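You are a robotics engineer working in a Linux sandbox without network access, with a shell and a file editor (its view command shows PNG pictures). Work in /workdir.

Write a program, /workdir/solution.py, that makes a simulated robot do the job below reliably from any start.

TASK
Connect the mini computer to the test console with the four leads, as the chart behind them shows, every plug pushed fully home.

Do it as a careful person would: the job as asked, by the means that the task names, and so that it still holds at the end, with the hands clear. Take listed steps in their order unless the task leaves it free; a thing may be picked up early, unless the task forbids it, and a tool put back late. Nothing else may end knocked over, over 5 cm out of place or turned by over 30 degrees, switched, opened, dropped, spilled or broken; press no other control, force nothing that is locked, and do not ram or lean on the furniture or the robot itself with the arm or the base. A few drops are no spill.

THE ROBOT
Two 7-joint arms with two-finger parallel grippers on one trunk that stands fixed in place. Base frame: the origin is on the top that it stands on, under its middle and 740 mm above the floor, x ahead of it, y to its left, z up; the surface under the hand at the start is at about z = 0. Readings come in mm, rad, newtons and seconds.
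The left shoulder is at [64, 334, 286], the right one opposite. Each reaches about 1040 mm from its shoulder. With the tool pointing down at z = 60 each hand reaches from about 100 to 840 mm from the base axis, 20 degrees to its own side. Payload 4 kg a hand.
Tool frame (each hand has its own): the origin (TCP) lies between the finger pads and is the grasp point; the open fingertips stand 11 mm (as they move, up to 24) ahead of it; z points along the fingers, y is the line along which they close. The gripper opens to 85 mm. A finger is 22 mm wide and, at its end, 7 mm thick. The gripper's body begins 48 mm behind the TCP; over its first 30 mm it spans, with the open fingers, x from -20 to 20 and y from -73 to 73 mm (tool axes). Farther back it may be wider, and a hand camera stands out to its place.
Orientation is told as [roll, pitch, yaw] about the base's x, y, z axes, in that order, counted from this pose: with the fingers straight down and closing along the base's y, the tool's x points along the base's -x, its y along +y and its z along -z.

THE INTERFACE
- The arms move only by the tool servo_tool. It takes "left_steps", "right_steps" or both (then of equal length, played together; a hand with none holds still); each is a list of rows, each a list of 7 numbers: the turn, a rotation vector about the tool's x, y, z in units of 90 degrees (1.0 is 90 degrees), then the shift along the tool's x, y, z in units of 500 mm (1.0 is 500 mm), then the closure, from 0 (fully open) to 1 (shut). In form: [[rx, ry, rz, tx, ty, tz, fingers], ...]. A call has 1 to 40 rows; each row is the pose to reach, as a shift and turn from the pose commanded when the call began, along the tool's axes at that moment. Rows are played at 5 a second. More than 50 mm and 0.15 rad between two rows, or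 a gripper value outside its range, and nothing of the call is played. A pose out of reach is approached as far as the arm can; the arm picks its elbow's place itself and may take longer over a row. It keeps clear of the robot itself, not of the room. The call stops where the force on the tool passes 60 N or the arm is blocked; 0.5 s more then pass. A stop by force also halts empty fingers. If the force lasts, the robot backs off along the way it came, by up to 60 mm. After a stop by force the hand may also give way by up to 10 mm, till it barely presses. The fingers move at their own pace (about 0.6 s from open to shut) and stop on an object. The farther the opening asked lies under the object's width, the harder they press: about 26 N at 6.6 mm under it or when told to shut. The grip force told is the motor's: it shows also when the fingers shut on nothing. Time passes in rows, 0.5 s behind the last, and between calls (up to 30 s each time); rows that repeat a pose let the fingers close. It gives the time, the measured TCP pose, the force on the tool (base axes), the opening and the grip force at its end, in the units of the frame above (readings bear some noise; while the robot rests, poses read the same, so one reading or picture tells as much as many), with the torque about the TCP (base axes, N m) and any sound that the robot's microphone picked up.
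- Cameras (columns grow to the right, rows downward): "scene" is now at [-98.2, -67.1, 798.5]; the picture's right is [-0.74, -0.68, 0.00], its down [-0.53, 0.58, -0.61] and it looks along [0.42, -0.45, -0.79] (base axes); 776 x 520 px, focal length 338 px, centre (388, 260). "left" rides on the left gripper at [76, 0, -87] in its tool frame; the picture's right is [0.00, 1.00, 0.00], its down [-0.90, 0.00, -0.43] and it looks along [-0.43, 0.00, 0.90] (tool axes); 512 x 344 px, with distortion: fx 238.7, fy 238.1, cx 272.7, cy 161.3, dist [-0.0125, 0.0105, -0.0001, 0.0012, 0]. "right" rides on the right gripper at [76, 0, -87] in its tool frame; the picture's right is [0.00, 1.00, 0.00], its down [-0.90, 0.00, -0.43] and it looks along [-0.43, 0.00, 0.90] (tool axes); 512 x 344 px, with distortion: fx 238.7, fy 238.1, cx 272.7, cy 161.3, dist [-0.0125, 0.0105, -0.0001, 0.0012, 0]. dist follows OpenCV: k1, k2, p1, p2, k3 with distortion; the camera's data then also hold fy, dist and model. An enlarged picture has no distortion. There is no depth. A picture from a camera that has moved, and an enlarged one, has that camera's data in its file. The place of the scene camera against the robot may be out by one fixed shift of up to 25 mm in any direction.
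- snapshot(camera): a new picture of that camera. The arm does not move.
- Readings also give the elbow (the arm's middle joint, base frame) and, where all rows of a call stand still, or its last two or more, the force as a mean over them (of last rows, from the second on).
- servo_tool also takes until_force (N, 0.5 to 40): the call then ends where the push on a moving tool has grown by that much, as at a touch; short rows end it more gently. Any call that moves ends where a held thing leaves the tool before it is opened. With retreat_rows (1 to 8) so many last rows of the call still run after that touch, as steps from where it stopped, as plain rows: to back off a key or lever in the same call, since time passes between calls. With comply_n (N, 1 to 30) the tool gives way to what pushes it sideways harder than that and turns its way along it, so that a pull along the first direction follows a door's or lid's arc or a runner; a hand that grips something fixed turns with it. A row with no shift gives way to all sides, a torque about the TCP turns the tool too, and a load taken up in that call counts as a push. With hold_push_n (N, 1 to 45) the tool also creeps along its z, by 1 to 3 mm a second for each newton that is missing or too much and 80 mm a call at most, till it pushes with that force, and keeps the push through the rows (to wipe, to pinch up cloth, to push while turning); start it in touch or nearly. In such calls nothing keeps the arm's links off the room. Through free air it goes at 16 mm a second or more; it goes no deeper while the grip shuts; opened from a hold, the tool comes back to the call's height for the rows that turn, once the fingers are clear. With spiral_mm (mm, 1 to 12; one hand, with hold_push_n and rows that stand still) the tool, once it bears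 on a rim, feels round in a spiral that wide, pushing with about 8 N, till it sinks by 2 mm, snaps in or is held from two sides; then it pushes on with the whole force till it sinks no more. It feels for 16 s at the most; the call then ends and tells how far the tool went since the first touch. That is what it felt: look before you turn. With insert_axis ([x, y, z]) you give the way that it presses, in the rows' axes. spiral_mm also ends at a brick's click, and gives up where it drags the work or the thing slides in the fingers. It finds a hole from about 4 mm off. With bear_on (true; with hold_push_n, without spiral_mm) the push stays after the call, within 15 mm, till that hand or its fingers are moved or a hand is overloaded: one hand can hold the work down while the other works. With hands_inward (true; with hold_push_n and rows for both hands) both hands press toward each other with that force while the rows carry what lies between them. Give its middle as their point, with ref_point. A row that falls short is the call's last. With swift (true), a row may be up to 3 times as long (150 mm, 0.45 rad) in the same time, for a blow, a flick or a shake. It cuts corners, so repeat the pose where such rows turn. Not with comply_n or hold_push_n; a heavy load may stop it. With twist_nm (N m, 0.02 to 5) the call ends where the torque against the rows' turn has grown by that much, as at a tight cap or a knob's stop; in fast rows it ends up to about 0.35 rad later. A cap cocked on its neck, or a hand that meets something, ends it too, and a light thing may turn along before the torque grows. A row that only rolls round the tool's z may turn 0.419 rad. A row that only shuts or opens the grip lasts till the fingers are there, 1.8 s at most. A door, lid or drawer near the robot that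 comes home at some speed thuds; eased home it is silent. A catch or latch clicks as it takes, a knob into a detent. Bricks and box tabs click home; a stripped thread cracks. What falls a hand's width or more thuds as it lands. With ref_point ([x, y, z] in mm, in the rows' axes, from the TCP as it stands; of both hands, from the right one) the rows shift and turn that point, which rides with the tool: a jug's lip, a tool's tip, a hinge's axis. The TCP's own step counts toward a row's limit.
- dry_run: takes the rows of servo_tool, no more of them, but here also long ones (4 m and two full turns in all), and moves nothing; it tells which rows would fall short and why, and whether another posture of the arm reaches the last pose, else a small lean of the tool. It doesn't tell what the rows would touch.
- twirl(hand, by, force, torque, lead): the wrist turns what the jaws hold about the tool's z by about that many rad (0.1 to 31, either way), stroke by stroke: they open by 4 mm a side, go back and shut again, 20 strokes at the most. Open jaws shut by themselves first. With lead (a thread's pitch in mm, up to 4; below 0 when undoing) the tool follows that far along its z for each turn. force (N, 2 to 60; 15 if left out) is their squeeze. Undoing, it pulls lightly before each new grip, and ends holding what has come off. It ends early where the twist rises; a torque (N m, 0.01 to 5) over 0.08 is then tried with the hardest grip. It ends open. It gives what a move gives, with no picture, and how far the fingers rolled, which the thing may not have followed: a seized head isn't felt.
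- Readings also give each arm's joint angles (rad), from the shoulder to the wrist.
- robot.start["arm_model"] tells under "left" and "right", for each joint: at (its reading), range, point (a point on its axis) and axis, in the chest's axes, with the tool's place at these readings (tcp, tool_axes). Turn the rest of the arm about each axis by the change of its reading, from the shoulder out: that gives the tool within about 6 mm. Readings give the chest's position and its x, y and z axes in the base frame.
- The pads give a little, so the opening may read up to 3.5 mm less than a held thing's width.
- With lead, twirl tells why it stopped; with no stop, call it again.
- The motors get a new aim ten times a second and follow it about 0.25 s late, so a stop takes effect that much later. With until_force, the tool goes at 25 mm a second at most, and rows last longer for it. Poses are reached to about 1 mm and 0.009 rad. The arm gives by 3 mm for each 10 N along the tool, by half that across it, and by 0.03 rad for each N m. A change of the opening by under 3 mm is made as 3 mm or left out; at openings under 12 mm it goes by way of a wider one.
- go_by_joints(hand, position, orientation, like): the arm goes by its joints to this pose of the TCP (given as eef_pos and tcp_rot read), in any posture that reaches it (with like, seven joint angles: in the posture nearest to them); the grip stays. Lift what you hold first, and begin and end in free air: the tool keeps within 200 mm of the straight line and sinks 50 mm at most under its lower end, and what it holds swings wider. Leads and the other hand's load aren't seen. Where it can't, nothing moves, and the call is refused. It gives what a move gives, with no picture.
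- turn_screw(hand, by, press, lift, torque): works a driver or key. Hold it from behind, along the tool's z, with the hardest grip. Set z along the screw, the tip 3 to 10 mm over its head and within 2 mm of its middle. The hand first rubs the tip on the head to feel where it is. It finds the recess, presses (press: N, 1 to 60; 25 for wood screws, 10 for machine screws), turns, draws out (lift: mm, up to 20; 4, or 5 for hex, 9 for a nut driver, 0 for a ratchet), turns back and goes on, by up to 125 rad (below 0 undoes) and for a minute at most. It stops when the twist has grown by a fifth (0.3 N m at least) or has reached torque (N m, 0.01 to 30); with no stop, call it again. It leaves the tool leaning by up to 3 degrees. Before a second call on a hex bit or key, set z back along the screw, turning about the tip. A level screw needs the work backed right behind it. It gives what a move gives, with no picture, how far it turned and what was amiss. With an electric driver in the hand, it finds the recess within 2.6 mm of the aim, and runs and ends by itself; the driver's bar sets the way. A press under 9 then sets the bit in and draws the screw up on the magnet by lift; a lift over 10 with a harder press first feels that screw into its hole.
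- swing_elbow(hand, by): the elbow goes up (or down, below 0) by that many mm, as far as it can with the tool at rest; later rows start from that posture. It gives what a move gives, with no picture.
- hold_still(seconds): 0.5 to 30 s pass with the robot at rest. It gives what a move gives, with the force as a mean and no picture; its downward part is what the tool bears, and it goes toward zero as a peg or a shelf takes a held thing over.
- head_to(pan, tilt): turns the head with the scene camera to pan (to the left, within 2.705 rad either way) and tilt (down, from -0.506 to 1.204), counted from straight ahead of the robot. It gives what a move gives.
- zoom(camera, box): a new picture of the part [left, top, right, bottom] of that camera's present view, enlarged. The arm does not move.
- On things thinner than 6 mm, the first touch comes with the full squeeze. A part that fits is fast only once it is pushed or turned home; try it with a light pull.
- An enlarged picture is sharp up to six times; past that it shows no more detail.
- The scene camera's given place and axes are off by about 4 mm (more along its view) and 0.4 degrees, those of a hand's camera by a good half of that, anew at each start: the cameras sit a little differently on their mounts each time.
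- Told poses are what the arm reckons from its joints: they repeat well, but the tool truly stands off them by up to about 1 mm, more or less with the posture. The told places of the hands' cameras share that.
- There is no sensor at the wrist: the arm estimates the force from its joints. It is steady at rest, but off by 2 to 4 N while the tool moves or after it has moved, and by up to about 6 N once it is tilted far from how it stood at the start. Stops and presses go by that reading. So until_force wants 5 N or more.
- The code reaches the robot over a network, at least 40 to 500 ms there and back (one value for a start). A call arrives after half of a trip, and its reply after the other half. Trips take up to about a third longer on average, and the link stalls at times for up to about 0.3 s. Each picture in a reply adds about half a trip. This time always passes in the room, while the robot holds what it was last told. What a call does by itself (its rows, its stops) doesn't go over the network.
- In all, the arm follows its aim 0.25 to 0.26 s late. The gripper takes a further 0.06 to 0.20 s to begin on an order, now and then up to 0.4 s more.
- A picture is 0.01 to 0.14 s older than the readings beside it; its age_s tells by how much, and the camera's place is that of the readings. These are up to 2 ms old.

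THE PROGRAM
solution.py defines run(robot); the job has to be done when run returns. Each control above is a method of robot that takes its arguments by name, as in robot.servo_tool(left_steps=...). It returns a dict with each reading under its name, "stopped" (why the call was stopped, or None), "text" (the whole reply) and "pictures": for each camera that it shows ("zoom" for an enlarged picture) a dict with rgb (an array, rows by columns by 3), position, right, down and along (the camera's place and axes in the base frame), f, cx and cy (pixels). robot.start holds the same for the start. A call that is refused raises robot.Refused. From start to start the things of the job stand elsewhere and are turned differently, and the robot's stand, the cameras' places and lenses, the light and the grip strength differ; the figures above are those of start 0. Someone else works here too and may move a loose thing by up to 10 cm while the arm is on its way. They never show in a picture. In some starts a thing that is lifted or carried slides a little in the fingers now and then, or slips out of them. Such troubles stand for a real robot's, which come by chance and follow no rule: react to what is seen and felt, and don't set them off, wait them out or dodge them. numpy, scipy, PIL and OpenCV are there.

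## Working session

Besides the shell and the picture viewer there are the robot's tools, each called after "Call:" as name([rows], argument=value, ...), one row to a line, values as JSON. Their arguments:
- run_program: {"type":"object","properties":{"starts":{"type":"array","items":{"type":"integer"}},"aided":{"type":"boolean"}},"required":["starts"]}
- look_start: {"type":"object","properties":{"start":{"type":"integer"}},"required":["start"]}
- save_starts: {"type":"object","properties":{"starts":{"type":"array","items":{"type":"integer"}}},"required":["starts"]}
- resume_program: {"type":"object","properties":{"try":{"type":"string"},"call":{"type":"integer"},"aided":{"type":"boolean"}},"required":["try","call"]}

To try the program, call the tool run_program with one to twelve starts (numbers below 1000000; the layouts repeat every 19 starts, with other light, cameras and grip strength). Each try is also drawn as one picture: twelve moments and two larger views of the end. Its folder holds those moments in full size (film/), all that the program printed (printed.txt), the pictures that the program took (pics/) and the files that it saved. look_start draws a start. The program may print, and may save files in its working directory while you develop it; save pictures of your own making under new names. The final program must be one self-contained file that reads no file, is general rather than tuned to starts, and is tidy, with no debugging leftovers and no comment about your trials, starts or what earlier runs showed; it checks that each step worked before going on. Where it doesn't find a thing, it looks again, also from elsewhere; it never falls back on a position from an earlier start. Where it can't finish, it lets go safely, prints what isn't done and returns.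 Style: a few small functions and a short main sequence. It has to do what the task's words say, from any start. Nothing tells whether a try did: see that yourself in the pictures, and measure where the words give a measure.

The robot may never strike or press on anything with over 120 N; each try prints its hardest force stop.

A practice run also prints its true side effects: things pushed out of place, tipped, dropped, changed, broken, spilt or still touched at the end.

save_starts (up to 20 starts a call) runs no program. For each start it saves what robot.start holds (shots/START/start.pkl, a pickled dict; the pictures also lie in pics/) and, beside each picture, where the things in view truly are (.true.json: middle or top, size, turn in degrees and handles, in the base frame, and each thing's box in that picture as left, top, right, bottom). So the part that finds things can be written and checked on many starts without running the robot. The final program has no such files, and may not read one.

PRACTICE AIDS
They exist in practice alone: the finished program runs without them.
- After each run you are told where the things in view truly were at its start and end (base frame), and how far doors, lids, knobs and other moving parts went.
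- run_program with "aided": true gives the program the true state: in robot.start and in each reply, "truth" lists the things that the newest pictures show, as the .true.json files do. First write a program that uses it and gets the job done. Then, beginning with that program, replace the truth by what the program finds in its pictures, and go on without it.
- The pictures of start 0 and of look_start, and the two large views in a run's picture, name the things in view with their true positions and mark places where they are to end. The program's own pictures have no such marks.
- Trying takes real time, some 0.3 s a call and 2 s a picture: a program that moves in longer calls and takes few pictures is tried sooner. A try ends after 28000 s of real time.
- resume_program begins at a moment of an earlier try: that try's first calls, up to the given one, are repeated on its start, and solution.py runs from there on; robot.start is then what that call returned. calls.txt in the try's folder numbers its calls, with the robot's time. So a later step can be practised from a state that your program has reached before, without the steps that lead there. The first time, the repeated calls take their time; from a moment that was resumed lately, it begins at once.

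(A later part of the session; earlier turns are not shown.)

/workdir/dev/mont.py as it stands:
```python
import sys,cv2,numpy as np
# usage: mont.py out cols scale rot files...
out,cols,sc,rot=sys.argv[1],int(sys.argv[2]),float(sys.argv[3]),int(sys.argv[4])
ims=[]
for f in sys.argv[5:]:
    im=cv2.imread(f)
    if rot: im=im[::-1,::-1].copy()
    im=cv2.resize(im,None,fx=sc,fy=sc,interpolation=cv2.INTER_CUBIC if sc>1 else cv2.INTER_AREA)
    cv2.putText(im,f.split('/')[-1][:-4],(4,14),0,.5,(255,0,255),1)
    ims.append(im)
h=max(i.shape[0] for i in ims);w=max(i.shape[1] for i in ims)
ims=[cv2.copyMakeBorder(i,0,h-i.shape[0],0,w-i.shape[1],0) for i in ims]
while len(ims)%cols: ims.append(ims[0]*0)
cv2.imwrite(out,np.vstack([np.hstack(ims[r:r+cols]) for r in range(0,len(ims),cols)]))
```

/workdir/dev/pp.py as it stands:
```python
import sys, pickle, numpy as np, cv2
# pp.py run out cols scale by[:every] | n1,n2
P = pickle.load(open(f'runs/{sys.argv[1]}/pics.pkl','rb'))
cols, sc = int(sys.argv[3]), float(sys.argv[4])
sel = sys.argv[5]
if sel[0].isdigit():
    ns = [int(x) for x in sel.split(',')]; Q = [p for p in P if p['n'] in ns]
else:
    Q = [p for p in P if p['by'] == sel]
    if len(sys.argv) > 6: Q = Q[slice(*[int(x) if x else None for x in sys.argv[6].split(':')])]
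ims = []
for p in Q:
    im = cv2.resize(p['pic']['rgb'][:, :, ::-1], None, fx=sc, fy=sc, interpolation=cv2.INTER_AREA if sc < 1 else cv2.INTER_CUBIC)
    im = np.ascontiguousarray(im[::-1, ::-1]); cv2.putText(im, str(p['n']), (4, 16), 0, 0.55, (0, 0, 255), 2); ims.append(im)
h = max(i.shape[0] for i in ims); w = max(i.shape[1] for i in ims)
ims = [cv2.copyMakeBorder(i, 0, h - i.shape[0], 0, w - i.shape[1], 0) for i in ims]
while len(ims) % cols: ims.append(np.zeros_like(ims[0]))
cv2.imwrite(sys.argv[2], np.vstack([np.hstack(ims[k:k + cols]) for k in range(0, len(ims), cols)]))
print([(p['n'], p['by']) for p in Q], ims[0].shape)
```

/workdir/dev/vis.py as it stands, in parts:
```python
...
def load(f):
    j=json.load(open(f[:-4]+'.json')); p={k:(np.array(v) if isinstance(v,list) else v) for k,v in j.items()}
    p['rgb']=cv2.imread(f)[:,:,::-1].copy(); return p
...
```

View /workdir/runs/010_start42/film.png

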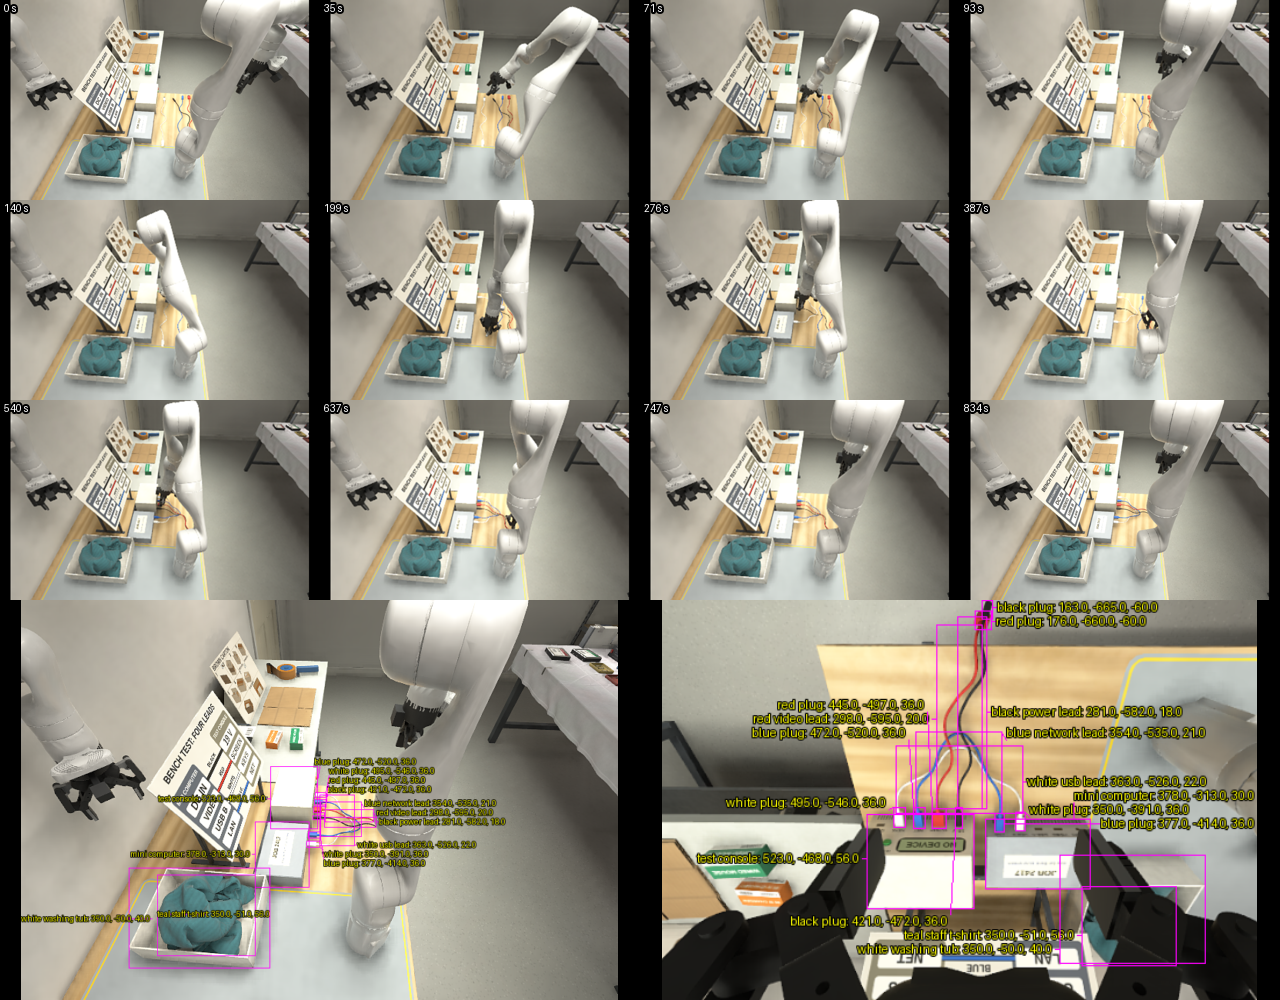

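```bash
cd /workdir && sed -n '165,172p;312,318p' runs/010_start42/calls.txt | cut -c1-300; ls runs/010_start42/pics | sed -n '40,60p'; cat > solution.py <<'E'
import numpy as np, cv2
def run(robot):
    print(robot.start['text'][:900])
    s = robot.snapshot(camera='right')['pictures']['right']
    cv2.imwrite('full.png', s['rgb'][::-1, ::-1, ::-1])
    s = robot.zoom(camera='right', box=[172, 100, 372, 234])['pictures']['zoom']
    cv2.imwrite('near.png', s['rgb'][::-1, ::-1, ::-1])
E
```

```text
165 292.7 s servo_tool
166 295.3 s servo_tool
167 295.7 s zoom
168 299.2 s servo_tool
169 301.3 s servo_tool
170 303.0 s servo_tool
171 305.9 s servo_tool
172 309.3 s servo_tool
312 570.4 s servo_tool
313 570.8 s zoom
314 574.4 s servo_tool
315 576.4 s servo_tool
316 578.2 s servo_tool
317 581.1 s servo_tool
318 585.0 s servo_tool
063_zoom.png
064_zoom.json
064_zoom.png
068_zoom.json
068_zoom.png
069_zoom.json
069_zoom.png
073_zoom.json
073_zoom.png
074_zoom.json
074_zoom.png
075_zoom.json
075_zoom.png
076_zoom.json
076_zoom.png
090_zoom.json
090_zoom.png
091_zoom.json
091_zoom.png
092_zoom.json
092_zoom.png
```

Call:
resume_program(try="010_start42", call=315)

```text
start 42: the program ran to its end; ended at 578 s after 2 calls; force stops 0; side effects: power lead a is still touched; picture: runs/011_start42/film.png
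truly, at the start (base frame, mm): black power lead middle [268.0, -574.0, 4.0]; black plug middle [142.0, -463.0, 6.0], turned 29.0 degrees; black plug middle [430.0, -632.0, 6.0], turned -105.0 degrees; red video lead middle [250.0, -610.0, 3.0]; red plug middle [120.0, -491.0, 6.0], turned 46.0 degrees; red plug middle [375.0, -735.0, 6.0], turned -134.0 degrees; white usb lead middle [355.0, -461.0, 3.0]; white plug middle [224.0, -343.0, 5.0], turned 47.0 degrees; white plug middle [481.0, -585.0, 5.0], turned -133.0 degrees; blue network lead middle [292.0, -558.0, 3.0]; blue plug middle [171.0, -426.0, 6.0], turned 44.0 degrees; blue plug middle [405.0, -698.0, 6.0], turned -137.0 degrees; teal staff t-shirt middle [350.0, -51.0, 56.0], its own corners (two of the hem, then the upper outer ends) [[269.0, -96.0, 6.0], [316.0, -75.0, 5.0], [323.0, -162.0, 19.0], [337.0, -134.0, 5.0]], the middle of its top edge [374.0, -23.0, 100.0], 10% lying open; white washing tub middle [350.0, -50.0, 40.0], turned -45.0 degrees; mini computer middle [378.0, -314.0, 30.0], turned -45.0 degrees
truly, at the end (base frame, mm): black power lead middle [277.0, -534.0, 12.0]; black plug middle [141.0, -463.0, 6.0], turned 35.0 degrees; black plug middle [421.0, -472.0, 36.0], turned -45.0 degrees; red video lead middle [285.0, -540.0, 16.0]; red plug middle [120.0, -494.0, 6.0], turned 58.0 degrees; red plug middle [445.0, -497.0, 36.0], turned -45.0 degrees; white usb lead middle [362.0, -526.0, 23.0]; white plug middle [350.0, -391.0, 36.0], turned -45.0 degrees; white plug middle [495.0, -546.0, 36.0], turned -46.0 degrees; blue network lead middle [354.0, -535.0, 22.0]; blue plug middle [377.0, -414.0, 36.0], turned -45.0 degrees; blue plug middle [472.0, -520.0, 36.0], turned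 -45.0 degrees; mini computer middle [378.0, -313.0, 30.0], turned -45.0 degrees; teal staff t-shirt middle [350.0, -51.0, 56.0], its own corners (two of the hem, then the upper outer ends) [[269.0, -96.0, 6.0], [316.0, -75.0, 5.0], [323.0, -162.0, 19.0], [337.0, -134.0, 5.0]], the middle of its top edge [374.0, -23.0, 100.0], 10% lying open; white washing tub middle [350.0, -50.0, 40.0], turned -45.0 degrees; test console middle [523.0, -468.0, 56.0], turned -45.0 degrees
time_s: 576.4
left_eef_pos: [543.0, -18.3, 324.2]
left_tcp_rot: [0.0, 0.0, 0.0]
left_force: [0.2, 1.5, -0.7]
left_moment: [-0.22, 0.14, 0.09]
left_opening: 85.2
left_gripper_force: 0.2
left_joint angles: [0.62, 0.74, -0.01, 0.714, 0.007, 1.688, 2.517]
left_elbow: [293.8, 170.2, 597.1]
right_eef_pos: [132.1, -501.3, 29.9]
right_tcp_rot: [0.0, -0.244, 2.581]
right_force: [-1.1, -1.1, 4.5]
right_moment: [0.04, -0.41, -0.04]
right_opening: 31.6
right_gripper_force: 0.1
right_joint angles: [-0.836, 0.56, 0.227, 2.499, -0.026, 0.312, 0.508]
right_elbow: [207.0, -501.0, 641.0]
right joints allow a turn about the tool's z of: [5.061, -4.363]
chest position: [0.1, -0.1, 285.8]
chest axes: [[1.0, 0.0, 0.0], [0.0, 1.0, -0.0001], [0.0, 0.0001, 1.0]]
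head pan, tilt: [-0.71, 0.819]
stopped in row 6 (right hand): the force on the tool changed by as much as was asked; the commanded pose now lies on the
```

```bash
cd /workdir && python3 dev/mont.py /tmp/a.png 2 1.5 0 runs/011_start42/full.png runs/011_start42/near.png; tail -5 runs/011_start42/printed.txt
```

```text
right joints allow a turn about the tool's z of: [5.061, -4.363]
chest position: [0.1, -0.1, 285.8]
chest axes: [[1.0, 0.0, 0.0], [0.0, 1.0, -0.0001], [0.0, 0.0001, 1.0]]
head pan, tilt: [-0.71, 0.819]
stopped in row 6 (right hand): the force on the tool changed by as much as was asked; the commanded pose now lies on the 
```

View /tmp/a.png

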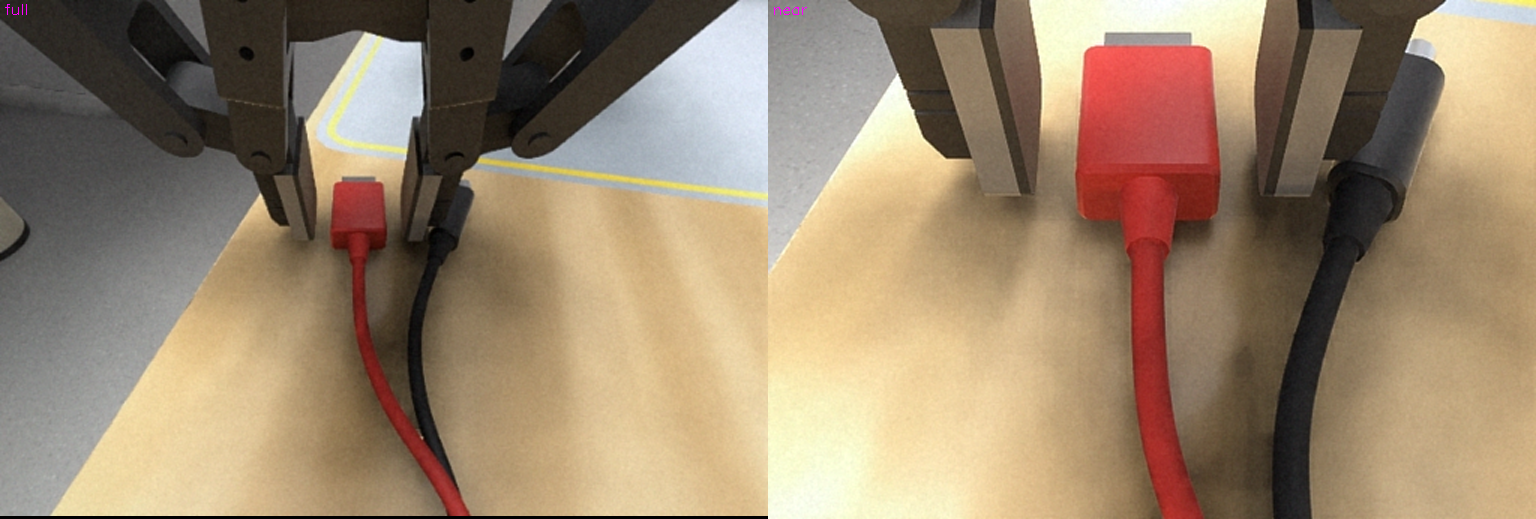

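```bash
cd /workdir && cat > dev/sm.sh <<'E'
#!/bin/sh
# short log
grep -E 'SURVEY|TROUBLE work|> take|> lay|> rake|> plug_in|> regrip|> tow|NOTE' runs/$1/log.txt | sed -e "s/SURVEY mount \[[^]]*\]//" -e "s/'//g" -e 's/  */ /g' -e 's/\.[0-9]//g' -e 's/\. / /g' -e 's/\.\]/]/g' -e 's/[a-z]*: \[\],* *//g' -e 's/! TROUBLE work_on/!!/' | cut -c1-200
E
chmod +x dev/sm.sh; dev/sm.sh 010_start45 | head -60; dev/sm.sh 010_start38 | head -90
```

```text
[61 79s] {white: [[-180 -40 4 128], [162 -64 4 315]], black: [[-164 -129 5 134], [ 178 -122 5 320]], blue: [[-186 -169 6 129], [ 156 -177 6 319 ]], red: [[-164 -228 5 136], [ 177 -216 5 318]]}
[61 79s] > rake white [754 -88 4 315] console
[74 103s] {white: [[-180 -41 4 129], [160 -91 4 306]], black: [[-164 -130 5 135], [ 178 -122 5 320 ]], blue: [[-185 -169 6 130], [ 156 -177 6 317 ]], red: [[-164 -228 5 136 ], [ 177 -216 5 317]]}
[74 103s] > take Grip(white,12,0,body) [ 752 -116 4 306]
[82 122s] > plug_in console
[105 151s] {white: [[-138 -65 4 101]], black: [[-164 -130 5 136], [ 178 -122 5 320]], blue: [[-186 -169 6 129], [ 156 -178 6 319]], red: [[-164 -228 5 136 ], [ 177 -216 5 318]]}
[105 151s] > take Grip(white,14,0,body) [453 -89 4 101]
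[113 168s] > plug_in computer
[134 192s] {black: [[-163 -129 5 134], [ 178 -122 5 320]], blue: [[-185 -169 6 128], [ 156 -177 6 319]], red: [[-164 -228 5 136], [ 177 -216 5 317]]}
[134 192s] > take Grip(black,12,0,body) [ 770 -146 5 320]
[142 211s] > plug_in console
[164 238s] {black: [[-176 -131 5 102]], blue: [[-187 -170 6 123], [ 153 -178 6 328]], red: [[-164 -228 5 135], [ 177 -216 5 319 ]]}
[164 238s] > take Grip(black,24,0,body) [ 415 -155 5 102]
[172 255s] > lay_down [ 546 -152 5 62]
[182 269s] {black: [[ -97 -145 5 89]], blue: [[-186 -170 6 122], [ 153 -179 6 328]], red: [[-164 -228 5 136 ], [ 177 -216 5 317]]}
[182 269s] > take Grip(black,12,0,body) [ 494 -170 5 89]
[190 286s] > lay_down [ 546 -152 5 58]
[200 299s] {black: [[ -97 -145 5 89]], blue: [[-186 -170 6 122], [ 153 -179 6 325]], red: [[-164 -228 5 136], [ 177 -216 5 318]]}
[200 299s] > take Grip(black,12,0,body) [ 494 -170 5 89]
[208 316s] > lay_down [ 546 -152 5 58]
[218 329s] {black: [[ -97 -145 5 90]], blue: [[-186 -170 6 122], [ 153 -179 6 326]], red: [[-164 -228 5 136], [ 178 -216 5 318]]}
[218 329s] > take Grip(black,12,0,body) [ 493 -169 5 90]
[226 346s] > lay_down [ 546 -152 5 58]
[236 358s] {black: [[ -97 -145 5 89]], blue: [[-186 -170 6 122], [ 153 -179 6 328]], red: [[-164 -228 5 136], [ 177 -216 5 318]]}
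[236 358s] > take Grip(blue,12,0,body) [ 744 -204 6 328]
[244 376s] > plug_in console
[268 405s] {black: [[-107 -139 5 109]], blue: [[-163 -176 6 123]], red: [[-164 -228 5 136], [ 177 -216 5 317]]}
[268 405s] > take Grip(blue,18,0,body) [ 428 -201 6 123]
[276 423s] > plug_in computer
[299 451s] {black: [[-108 -136 5 124]], red: [[-164 -228 5 136], [ 177 -216 5 318]]}
[299 451s] > take Grip(red,12,0,body) [ 769 -240 5 318]
[307 469s] > plug_in console
[329 495s] {black: [[-108 -136 5 124]], red: [[-163 -228 5 139]]}
[329 495s] > take Grip(red,16,0,body) [ 428 -252 5 139]
[337 514s] > lay_down [ 561 -253 5 139]
[347 528s] {black: [[-110 -135 5 123]], }
[347 528s] !! the plug was not found
[355 536s] {black: [[-110 -135 5 122]], }
[355 536s] !! the plug was not found
[363 544s] {black: [[-110 -135 5 124]], }
[363 544s] !! the plug was not found
[371 552s] {black: [[-110 -135 5 124]], }
[371 552s] > take Grip(black,12,0,body) [ 481 -159 5 124]
[379 570s] > lay_down [ 564 -193 5 69]
[389 583s] {black: [[ -65 -152 5 88]], }
[389 583s] > take Grip(black,12,0,body) [ 526 -176 5 88]
[397 600s] > lay_down [ 565 -173 5 73]
[407 612s] {black: [[ -39 -141 5 72]], }
[407 612s] > take Grip(black,-12,0,body) [ 552 -166 5 72]
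[415 629s] > plug_in computer
[460 689s] !! the plug does not go in
[462 692s] > lay_down [ 526 -131 5 45]
[472 705s] {black: [[ -67 -107 5 42]], }
[472 705s] > take Grip(black,-12,0,body) [ 524 -131 5 42]
[480 722s] > plug_in computer
[525 781s] !! the plug does not go in
[527 784s] > lay_down [ 507 -110 5 44]
[537 797s] {black: [[-86 -86 5 41]], }
[537 797s] !! the plug was not found
[545 805s] {black: [[-86 -86 5 40]], }
[54 68s] {white: [[-161 -43 4 132], [182 -38 4 320]], black: [[-172 -112 5 129], [ 169 -139 5 312]], blue: [[-179 -187 6 132], [ 163 -187 6 318]], red: [[-166 -233 5 132], [ 177 -245 5 313]]}
[54 68s] > rake white [730 -21 4 320] console
[67 92s] {white: [[-161 -43 4 130], [180 -79 4 301]], black: [[-172 -112 5 128], [ 169 -139 5 312]], blue: [[-179 -187 6 130], [ 163 -188 6 314]], red: [[-165 -233 5 132], [ 177 -245 5 313]]}
[67 92s] > take Grip(white,12,0,body) [727 -62 4 301]
[75 111s] > plug_in console
[98 139s] {white: [[-126 -63 4 102]], black: [[-172 -112 5 129], [ 169 -139 5 313]], blue: [[-179 -187 6 130], [ 163 -188 6 317]], red: [[-166 -233 5 132], [ 177 -245 5 313]]}
[98 139s] > take Grip(white,20,0,body) [421 -46 4 102]
[106 156s] > lay_down [528 -73 4 102]
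[116 169s] {white: [[-18 -90 4 94]], black: [[-172 -113 5 129], [ 169 -139 5 312]], blue: [[-179 -186 6 130], [ 163 -188 6 318 ]], red: [[-165 -233 5 131], [ 177 -245 5 313]]}
[116 169s] > take Grip(white,6,0,body) [529 -73 4 94]
[124 187s] > plug_in computer
[192 277s] !! the plug does not go in
[194 280s] > lay_down [548 -72 4 46]
[204 292s] {white: [[ -34 -117 4 97]], black: [[-173 -119 5 129], [ 168 -146 5 311]], blue: [[-180 -193 6 130], [ 162 -194 6 319]], red: [[-167 -240 5 132], [ 176 -252 5 313]]}
[204 292s] > take Grip(white,12,0,body) [513 -93 4 97]
[212 310s] > lay_down [532 -66 4 97]
[222 322s] {white: [[-15 -91 4 89]], black: [[-175 -120 5 124], [ 169 -146 5 310]], blue: [[-180 -194 6 129], [ 162 -195 6 319]], red: [[-167 -240 5 132], [ 176 -252 5 313]]}
[222 322s] > take Grip(white,10,0,body) [532 -67 4 89]
[230 339s] > plug_in computer
[253 366s] {black: [[-175 -121 5 124], [ 168 -147 5 310]], blue: [[-180 -194 6 130], [ 162 -195 6 319]], red: [[-167 -240 5 132], [ 176 -253 5 312]]}
[253 366s] > take Grip(black,12,0,body) [ 717 -122 5 310]
[261 384s] > plug_in console
[284 412s] {black: [[-187 -118 5 101]], blue: [[-180 -194 6 130], [ 162 -195 6 318]], red: [[-167 -240 5 132], [ 176 -252 5 313]]}
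[284 412s] > take Grip(black,38,0,body) [360 -93 5 101]
[292 430s] > lay_down [ 535 -125 5 65]
[302 444s] {black: [[ -43 -184 5 112]], blue: [[-180 -194 6 130], [ 162 -195 6 316 ]], red: [[-167 -240 5 132], [ 176 -253 5 313]]}
[302 444s] > take Grip(black,12,0,body) [ 505 -159 5 112]
[310 462s] > lay_down [ 655 -120 5 112]
[320 476s] {black: [[ 106 -184 5 136]], blue: [[-181 -195 6 127], [ 163 -195 6 319]], red: [[-166 -240 5 132], [ 176 -253 5 313]]}
[320 476s] > take Grip(black,12,0,body) [ 654 -158 5 136]
[325 489s] !! the fingers came down on something
[333 499s] {black: [[ 105 -184 5 136]], blue: [[-181 -196 6 126], [ 163 -195 6 319]], red: [[-167 -240 5 131], [ 176 -253 5 313]]}
[333 499s] > take Grip(black,12,0,body) [ 654 -158 5 136]
[341 517s] > lay_down [ 655 -120 5 136]
[351 530s] {black: [[ 115 -185 5 142]], blue: [[-181 -196 6 127], [ 161 -191 6 321]], red: [[-167 -240 5 131], [ 176 -253 5 313]]}
[351 530s] > take Grip(blue,12,0,body) [ 710 -166 6 321]
[359 548s] > lay_down [ 675 -119 6 321]
[369 562s] {black: [[ 85 -237 5 139]], blue: [[-201 -196 6 129], [ 132 -144 6 329]], red: [[-167 -240 5 131], [ 176 -254 5 320 ]]}
[369 562s] > take Grip(blue,12,3,body) [ 680 -119 6 329]
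[377 580s] > plug_in console
[457 689s] !! the plug does not go in
[459 692s] > lay_down [ 636 -141 6 46]
[469 705s] {black: [[ 86 -238 5 138]], blue: [[-155 -197 6 98 ], [ 105 -172 6 383]], red: [[-166 -243 5 120 ], [ 167 -258 5 332]]}
[469 705s] > take Grip(blue,12,0,body) [ 654 -147 6 383]
[477 722s] > plug_in console
[564 838s] !! the plug does not go in
[566 841s] > lay_down [ 655 -120 6 46]
[576 854s] {black: [[ 83 -256 5 151]], blue: [[-150 -203 6 101], [ 113 -145 6 383]], red: [[-166 -243 5 119], [ 167 -258 5 331]]}
[576 854s] > take Grip(blue,12,0,body) [ 662 -120 6 383]
[584 871s] > plug_in console
[608 899s] {black: [[ 84 -256 5 151]], blue: [[-145 -203 6 142]], red: [[-167 -243 5 119], [ 167 -258 5 332 ]]}
[608 899s] > take Grip(blue,22,-3,body) [ 402 -177 6 142]
[616 918s] > plug_in computer
[640 947s] {black: [[ 84 -256 5 151]], red: [[-166 -243 5 119], [ 168 -257 5 332 ]]}
[640 947s] > take Grip(red,12,0,body) [ 716 -232 5 332 ]
[648 965s] > plug_in console
[670 991s] {black: [[ 84 -261 5 153]], red: [[-163 -241 5 158]]}
[670 991s] > take Grip(red,28,0,body) [ 385 -216 5 158]
[678 1009s] > lay_down [ 560 -224 5 158]
[688 1025s] {black: [[ 83 -267 5 156]], }
[688 1025s] !! the plug was not found
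[696 1032s] {black: [[ 83 -267 5 156]], }
[696 1032s] !! the plug was not found
[704 1040s] {black: [[ 83 -267 5 156]], }
[704 1040s] !! the plug was not found
[712 1048s] {black: [[ 83 -267 5 156]], }
[712 1048s] > take Grip(black,-10,0,body) [ 632 -242 5 156]
[720 1066s] > plug_in computer
[790 1163s] !! the plug does not go in
[792 1168s] > lay_down [493 -87 5 48]
[802 1181s] {black: [[ -54 -118 5 49]], }
[802 1181s] > take Grip(black,-8,0,body) [492 -89 5 49]
[810 1198s] > plug_in computer
[833 1226s] {}
[833 1226s] !! the plug was not found
[841 1234s] {}
[841 1234s] !! the plug was not found
[849 1242s] {}
[849 1242s] !! the plug was not found
[857 1249s] {}
[857 1249s] !! the plug was not found
[865 1256s] {}
```

```bash
cd /workdir && awk '/^\[(41[0-9]|42[0-9]|43[0-5]) /' runs/010_start45/log.txt | grep -v fit_ | cut -c1-170; python3 dev/pp.py 010_start45 /tmp/a.png 3 1.0 plug_in; python3 dev/pp.py 010_start38 /tmp/b.png 3 1.0 plug_in
```

```text
[411 622s]    . 5 [ 553.8 -170.    40.6] [-12.    0.2  73.7] F [1.2 0.8 1.2] op 23.2 0.1 
[412 624s]    . 6 [ 554.2 -169.9   25.4] [-12.    0.1  73.6] F [0.4 0.9 7.4] op 23.2 0.1 
[413 625s]    . 2 [ 554.7 -170.5   26.9] [-12.2  -0.2  73.6] F [-0.3  1.4  0.5] op 23.2 0.0 
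[414 627s]    . 4 [ 554.7 -170.4   27.4] [-12.2  -0.3  73.6] F [-0.1  1.3  2. ] op 11.2 38.9 
[415 629s]    . 6 [ 553.7 -170.6   83.2] [-11.9   0.   73.6] F [ 1.1  2.2 -0.5] op 11.2 38.5 
[415 629s] > plug_in  computer
[416 632s]    . 10 [418.5 -60.7  87. ] [-12.   0.  45.] F [ 0.8  1.3 -0.3] op 11.2 38.6 
[418 634s]    . 5 [409.6 -59.5  59.3] [-11.7   0.   45.1] F [ 1.7  0.4 -0.2] op 11.2 38.7 
[418 634s] > push_home  Grip(black,-12,0,body) [408.9 -33.8  36.9  45. ]
[419 635s]    . 2 [409.3 -56.9  59.1] [-12.2  -0.1  45.1] F [1.6 0.3 0.1] op 11.2 38.5 
[420 636s]    . 2 [408.6 -54.6  60. ] [-12.2   0.   45.1] F [1.4 0.7 0.4] op 11.2 38.4 
[421 637s]    . 2 [408.4 -51.3  58.9] [-11.7  -0.1  45.1] F [ 1.3 -0.1  0.8] op 11.2 39.2 
[422 638s]    . 2 [408.4 -49.2  60. ] [-11.7  -0.1  45.1] F [1.5 0.8 0.3] op 11.2 38.8 
[423 640s]    . 6 [408.  -45.5  60.1] [-13.    0.2  44.7] F [ 3.  -9.8  3.7] op 11.2 39.4 
[424 642s]    . 6 [408.6 -56.8  59.5] [-12.2   0.   44.9] F [0.7 1.8 1. ] op 11.2 39.2 
[424 642s] > push_home  Grip(black,-12,0,body) [408.9 -33.8  38.1  45. ]
[425 643s]    . 2 [408.7 -57.   60.9] [-12.2   0.   44.9] F [0.1 1.8 0.9] op 11.2 38.4 
[426 644s]    . 2 [409.3 -53.9  60.7] [-12.2   0.   44.9] F [0.3 1.7 0.8] op 11.2 39.1 
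[427 645s]    . 2 [409.  -51.9  60.6] [-12.2   0.   44.9] F [0.6 1.4 0.8] op 11.2 38.9 
[428 646s]    . 2 [408.6 -49.6  60.5] [-11.7   0.   45. ] F [1.3 1.3 0.9] op 11.2 38.9 
[429 648s]    . 6 [407.9 -45.5  60.5] [-13.    0.2  44.9] F [  3.7 -10.5   0.8] op 11.2 38.5 
[430 650s]    . 6 [408.7 -56.1  60.6] [-12.    0.1  45.2] F [ 0.9  1.6 -0.3] op 11.2 38.6 
[430 650s] > push_home  Grip(black,-12,0,body) [408.9 -33.8  35.7  45. ]
[431 651s]    . 2 [409.1 -56.3  58.4] [-12.1   0.1  45.2] F [ 1.6  2.1 -0.2] op 11.2 38.8 
[432 652s]    . 2 [408.8 -54.2  58.3] [-12.1   0.1  45.2] F [ 1.7  2.  -0.6] op 11.2 38.9 
[433 653s]    . 2 [408.5 -51.5  58.3] [-12.1   0.1  45.2] F [ 1.6  1.8 -0.8] op 11.2 39.1 
[434 654s]    . 2 [408.8 -49.7  58.1] [-12.1   0.1  44.7] F [ 2.3  1.4 -0.6] op 11.2 38.9 
[435 656s]    . 6 [408.3 -45.7  58.2] [-12.7   0.2  44.9] F [  3.4 -10.9  -0.3] op 11.2 38.5 
[(84, 'plug_in'), (115, 'plug_in'), (144, 'plug_in'), (246, 'plug_in'), (278, 'plug_in'), (309, 'plug_in'), (417, 'plug_in'), (482, 'plug_in')] (346, 512, 3)
[(77, 'plug_in'), (126, 'plug_in'), (232, 'plug_in'), (263, 'plug_in'), (379, 'plug_in'), (479, 'plug_in'), (586, 'plug_in'), (618, 'plug_in'), (650, 'plug_in'), (722, 'plug_in'), (812, 'plug_in')] (346, 512, 3)
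```

View /tmp/a.png

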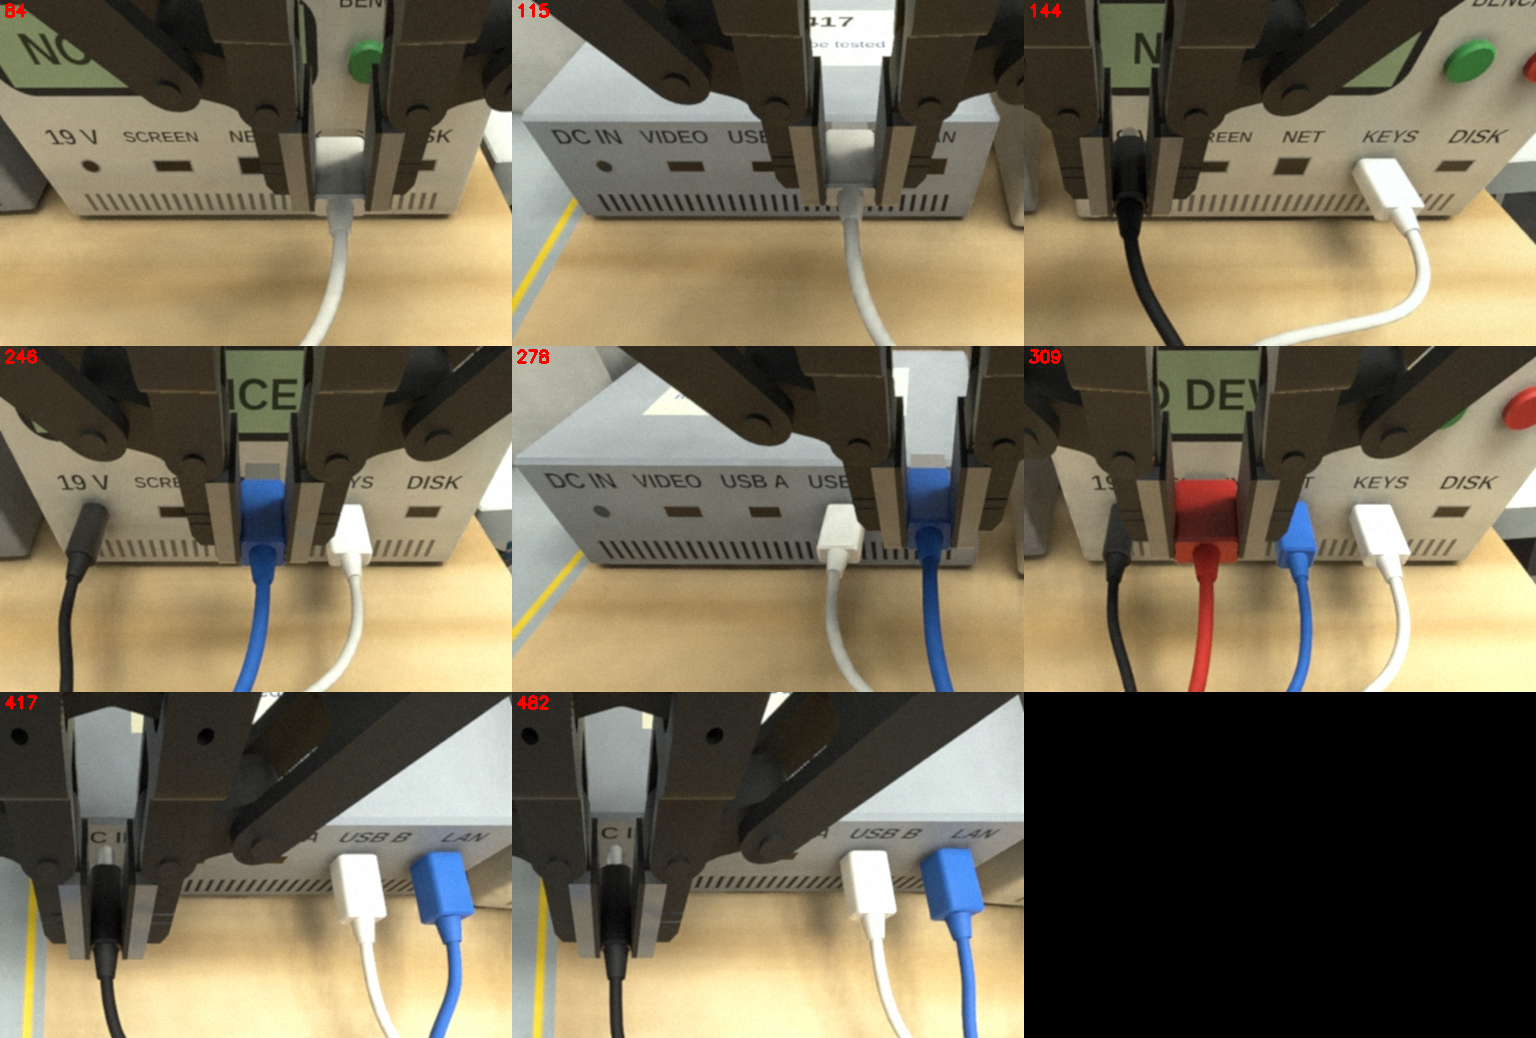

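View /tmp/b.png

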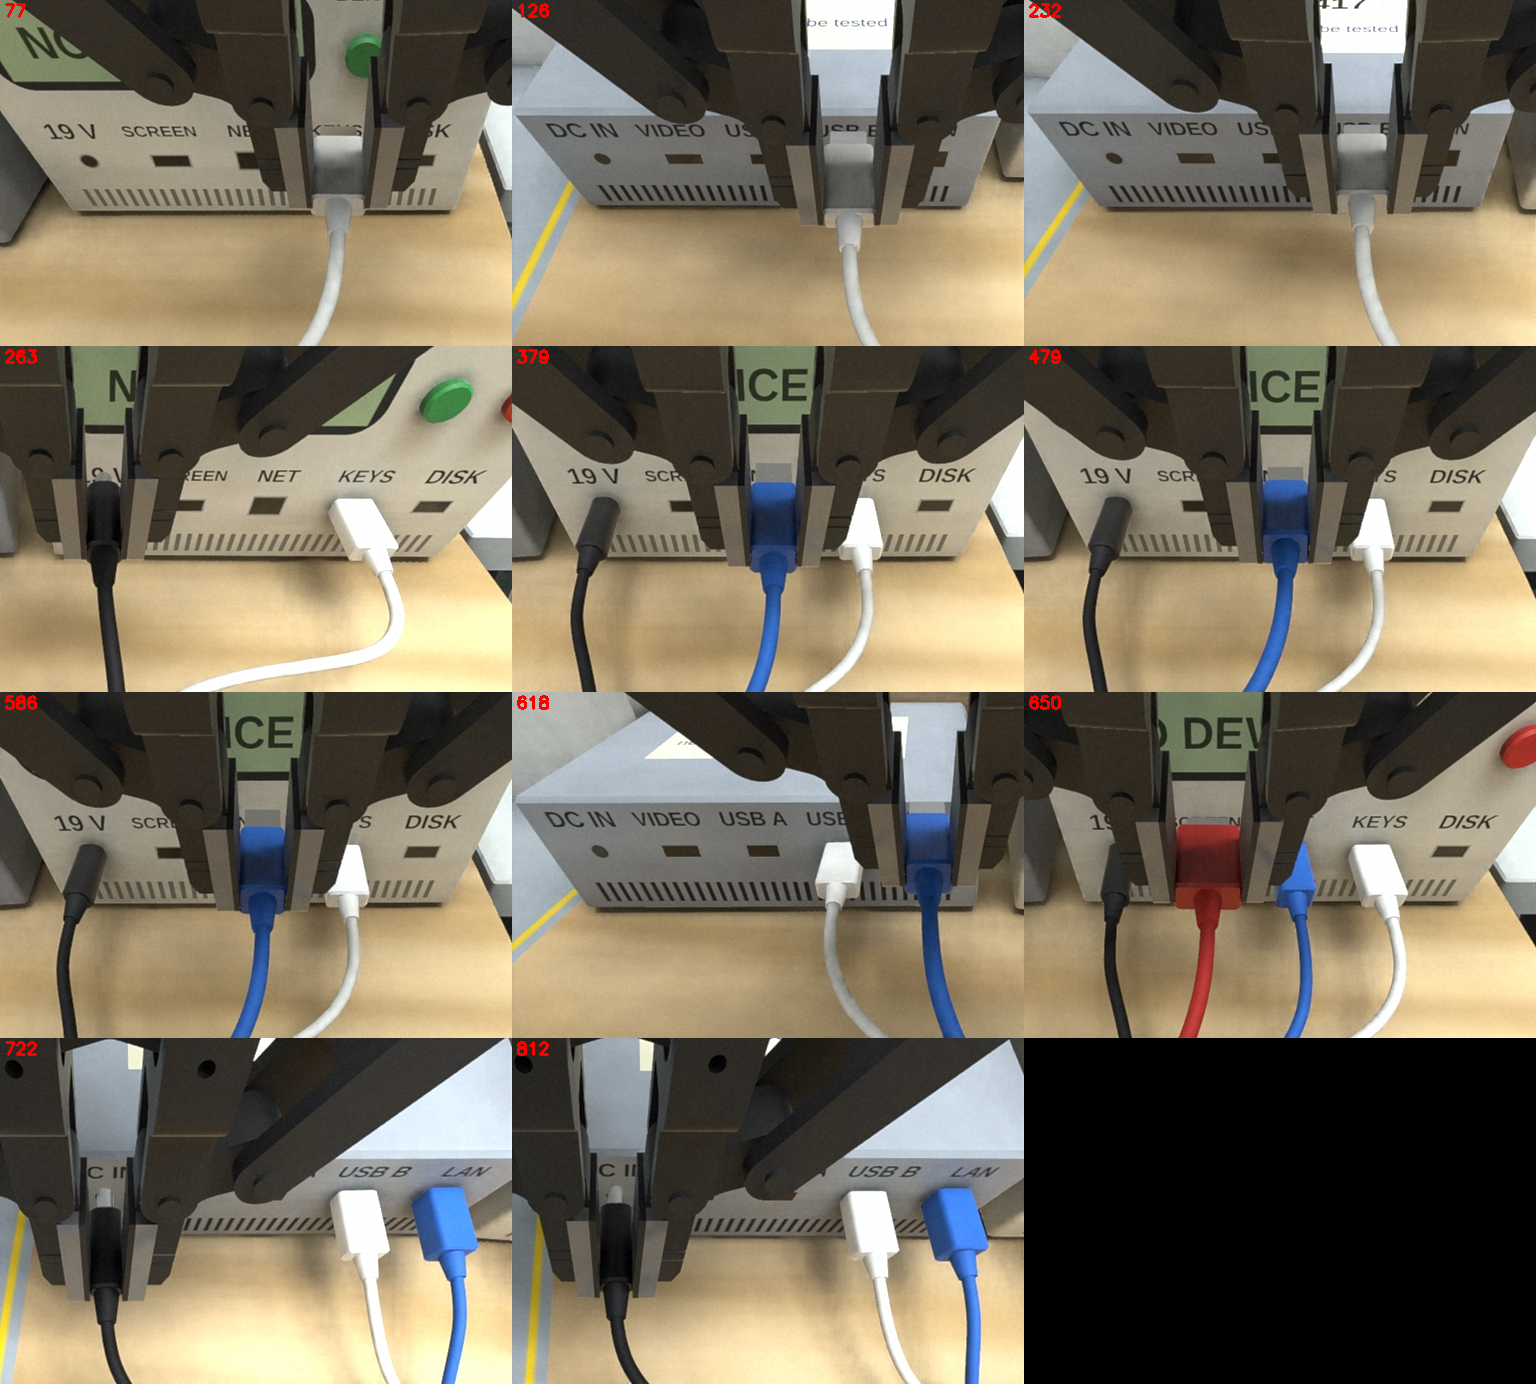

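```bash
cd /workdir && python3 - <<'E'
import pickle, numpy as np, re
from dev.base import *
for r in ('010_start38','010_start45'):
    P=pickle.load(open(f'runs/{r}/pics.pkl','rb'))
    last=None
    for p in P:
        if p['boxes']:
            s=' | '.join(str(np.round(np.r_[uvz(b['pose'][:3]),b['pose'][3]],1)) for b in p['boxes'])
            if p['by'] in('plug_in','inspect') or last=='plug_in' : print(p['n'],p['by'],p['holding'] and p['holding']['colour'],s)
        last=p['by']
    print()
E
grep -E '> push_home|> plug_in' runs/010_start38/log.txt | awk '/plug_in/{n=0} {n++; if(n<=2) print}' | cut -c1-100
```

```text
10 inspect None [444.3   3.3   4.9  46.2] | [652.8  25.4   4.6  44.9]
12 inspect None [444.3   3.3   4.9  46.2] | [652.7  24.9   5.1  45. ]
14 inspect None [444.3   3.3   4.9  46.2] | [650.2  24.5   3.7  45. ]
16 inspect None [444.3   3.3   4.9  46.2] | [651.5  24.4   3.3  45. ]
18 inspect None [444.3   3.3   4.9  46.2] | [655.3  25.4   3.7  45. ]
20 inspect None [444.3   3.3   4.9  46.2] | [652.7  23.8   2.3  45.1]
22 inspect None [444.1   6.7   1.2  46.6] | [652.7  23.8   2.3  45.1]
24 inspect None [444.1   7.    1.2  46.6] | [652.7  23.8   2.3  45.1]
26 inspect None [444.1   7.    1.2  46.6] | [652.3  28.5   1.4  45.3]
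30 inspect None [444.1   7.    1.2  46.6] | [652.1  28.7   1.3  45.3]
33 inspect None [444.    6.6   1.2  46.5] | [652.1  28.7   1.3  45.3]
77 plug_in white [443.1   5.9   0.4  46.5] | [651.5  28.3   0.7  45.1]
95 <genexpr> None [443.1   5.9   0.4  46.5] | [651.8  28.8   1.6  45.3]
126 plug_in white [443.3   6.    0.5  46.5] | [651.6  28.5   1.   45.2]
201 <genexpr> None [443.7   7.2   1.4  46.5] | [651.6  28.5   1.   45.2]
232 plug_in white [445.2  19.7   0.2  49.9] | [651.7  28.5   0.9  45.2]
250 <genexpr> None [445.7  20.7   1.4  50. ] | [651.7  28.5   0.9  45.2]
263 plug_in black [445.7  20.9   0.3  50.2] | [651.8  28.4   0.7  45.2]
281 <genexpr> None [445.7  20.9   0.3  50.2] | [652.1  29.3   1.9  45.4]
379 plug_in blue [445.5  20.9   0.2  50.2] | [651.3  28.6   0.6  45.1]
466 <genexpr> None [445.5  20.9   0.2  50.2] | [651.7  29.1   1.5  45.2]
479 plug_in blue [445.6  20.9   0.5  50.2] | [651.6  29.3   1.1  45.1]
573 <genexpr> None [445.6  20.9   0.5  50.2] | [651.8  29.9   1.5  45.2]
586 plug_in blue [445.7  21.1   0.3  50.2] | [651.8  29.5   0.8  45.1]
605 <genexpr> None [445.7  21.1   0.3  50.2] | [652.   29.9   1.6  45.2]
618 plug_in blue [445.5  20.9   0.3  50.2] | [651.5  29.2   0.9  45.1]
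637 <genexpr> None [446.1  21.4   1.2  50. ] | [651.5  29.2   0.9  45.1]
650 plug_in red [445.5  20.9   0.3  50.2] | [651.5  29.3   0.8  45.2]
667 <genexpr> None [445.5  20.9   0.3  50.2] | [652.   29.8   1.6  45.5]
722 plug_in black [445.7  20.9   0.7  50.2] | [651.6  29.2   1.2  45.1]
799 <genexpr> None [446.2  23.    1.2  50.2] | [651.6  29.2   1.2  45.1]
812 plug_in black [441.   28.3   1.   45.1] | [651.8  29.2   1.2  45.1]
830 <genexpr> None [441.2  30.2   1.6  45.2] | [651.8  29.2   1.2  45.1]

10 inspect None [490.6 -22.1   2.4  45.1] | [697.8 -35.3   2.6  39.9]
12 inspect None [490.6 -22.1   2.4  45.1] | [697.3 -35.9   2.5  40. ]
14 inspect None [490.6 -22.1   2.4  45.1] | [694.8 -36.5   1.6  39.9]
16 inspect None [490.6 -22.1   2.4  45.1] | [696.1 -36.    1.9  39.8]
18 inspect None [490.6 -22.1   2.4  45.1] | [699.1 -34.6   1.6  40. ]
20 inspect None [490.6 -22.1   2.4  45.1] | [696.8 -36.3   1.   39.9]
22 inspect None [488.3 -19.6   0.4  45. ] | [696.8 -36.3   1.   39.9]
24 inspect None [488.3 -19.3   0.6  45. ] | [696.8 -36.3   1.   39.9]
26 inspect None [488.3 -19.3   0.6  45. ] | [695.4 -32.5   0.5  40. ]
30 inspect None [488.3 -19.3   0.6  45. ] | [695.5 -32.5   0.3  40. ]
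39 inspect None [488.1 -19.3   0.6  45. ] | [695.5 -32.5   0.3  40. ]
84 plug_in white [487.9 -17.7   1.3  45. ] | [695.2 -31.3   0.2  39.9]
102 <genexpr> None [487.9 -17.7   1.3  45. ] | [695.4 -33.2   0.3  39.8]
115 plug_in white [488.1 -17.8   1.1  45. ] | [695.6 -31.2  -0.   39.9]
131 <genexpr> None [488.4 -19.4   0.5  44.9] | [695.6 -31.2  -0.   39.9]
144 plug_in black [488.  -17.5   1.2  45. ] | [695.5 -30.8  -0.1  39.9]
161 <genexpr> None [488.  -17.5   1.2  45. ] | [696.  -32.8   0.   40. ]
246 plug_in blue [487.7 -17.6   0.8  45. ] | [695.2 -31.3   0.2  39.9]
265 <genexpr> None [487.7 -17.6   0.8  45. ] | [695.4 -33.2   0.1  39.9]
278 plug_in blue [487.7 -17.9   1.2  45. ] | [695.2 -31.2  -0.1  39.9]
296 <genexpr> None [488.7 -19.9   1.   44.7] | [695.2 -31.2  -0.1  39.9]
309 plug_in red [487.9 -17.7   1.   45. ] | [695.3 -31.2   0.   39.9]
326 <genexpr> None [487.9 -17.7   1.   45. ] | [695.4 -33.4   0.1  40.2]
417 plug_in black [488.  -17.5   0.6  45.1] | [695.4 -31.4   0.2  39.8]
469 <genexpr> None [478.9 -19.7   0.9  45. ] | [695.4 -31.4   0.2  39.8]
482 plug_in black [487.9 -17.7   0.8  45. ] | [695.4 -31.4   0.   39.8]
534 <genexpr> None [478.9 -19.3   0.9  44.9] | [695.4 -31.4   0.   39.8]

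[75 111s] > plug_in  console
[78 117s] > push_home  Grip(white,12,0,body) [686.8  15.   37.6  45.3]
[124 187s] > plug_in  computer
[127 191s] > push_home  Grip(white,6,0,body) [479.1  -5.9  37.4  46.5]
[230 339s] > plug_in  computer
[233 343s] > push_home  Grip(white,10,0,body) [481.8   9.8  37.4  50. ]
[261 384s] > plug_in  console
[264 390s] > push_home  Grip(black,12,0,body) [582.2  14.9  37.9  45.4]
[377 580s] > plug_in  console
[380 585s] > push_home  Grip(blue,12,3,body) [651.8  15.1  37.5  45.2]
[477 722s] > plug_in  console
[480 726s] > push_home  Grip(blue,12,0,body) [651.9  15.9  37.5  45.2]
[584 871s] > plug_in  console
[587 876s] > push_home  Grip(blue,12,0,body) [652.   15.9  37.6  45.2]
[616 918s] > plug_in  computer
[619 924s] > push_home  Grip(blue,22,-3,body) [517.1  13.6  37.2  50. ]
[648 965s] > plug_in  console
[651 970s] > push_home  Grip(red,12,0,body) [617.1  15.5  37.6  45.5]
[720 1066s] > plug_in  computer
[723 1074s] > push_home  Grip(black,-10,0,body) [377.7   2.7  37.2  50.2]
[810 1198s] > plug_in  computer
[813 1203s] > push_home  Grip(black,-8,0,body) [371.2  16.   37.6  45.2]
```

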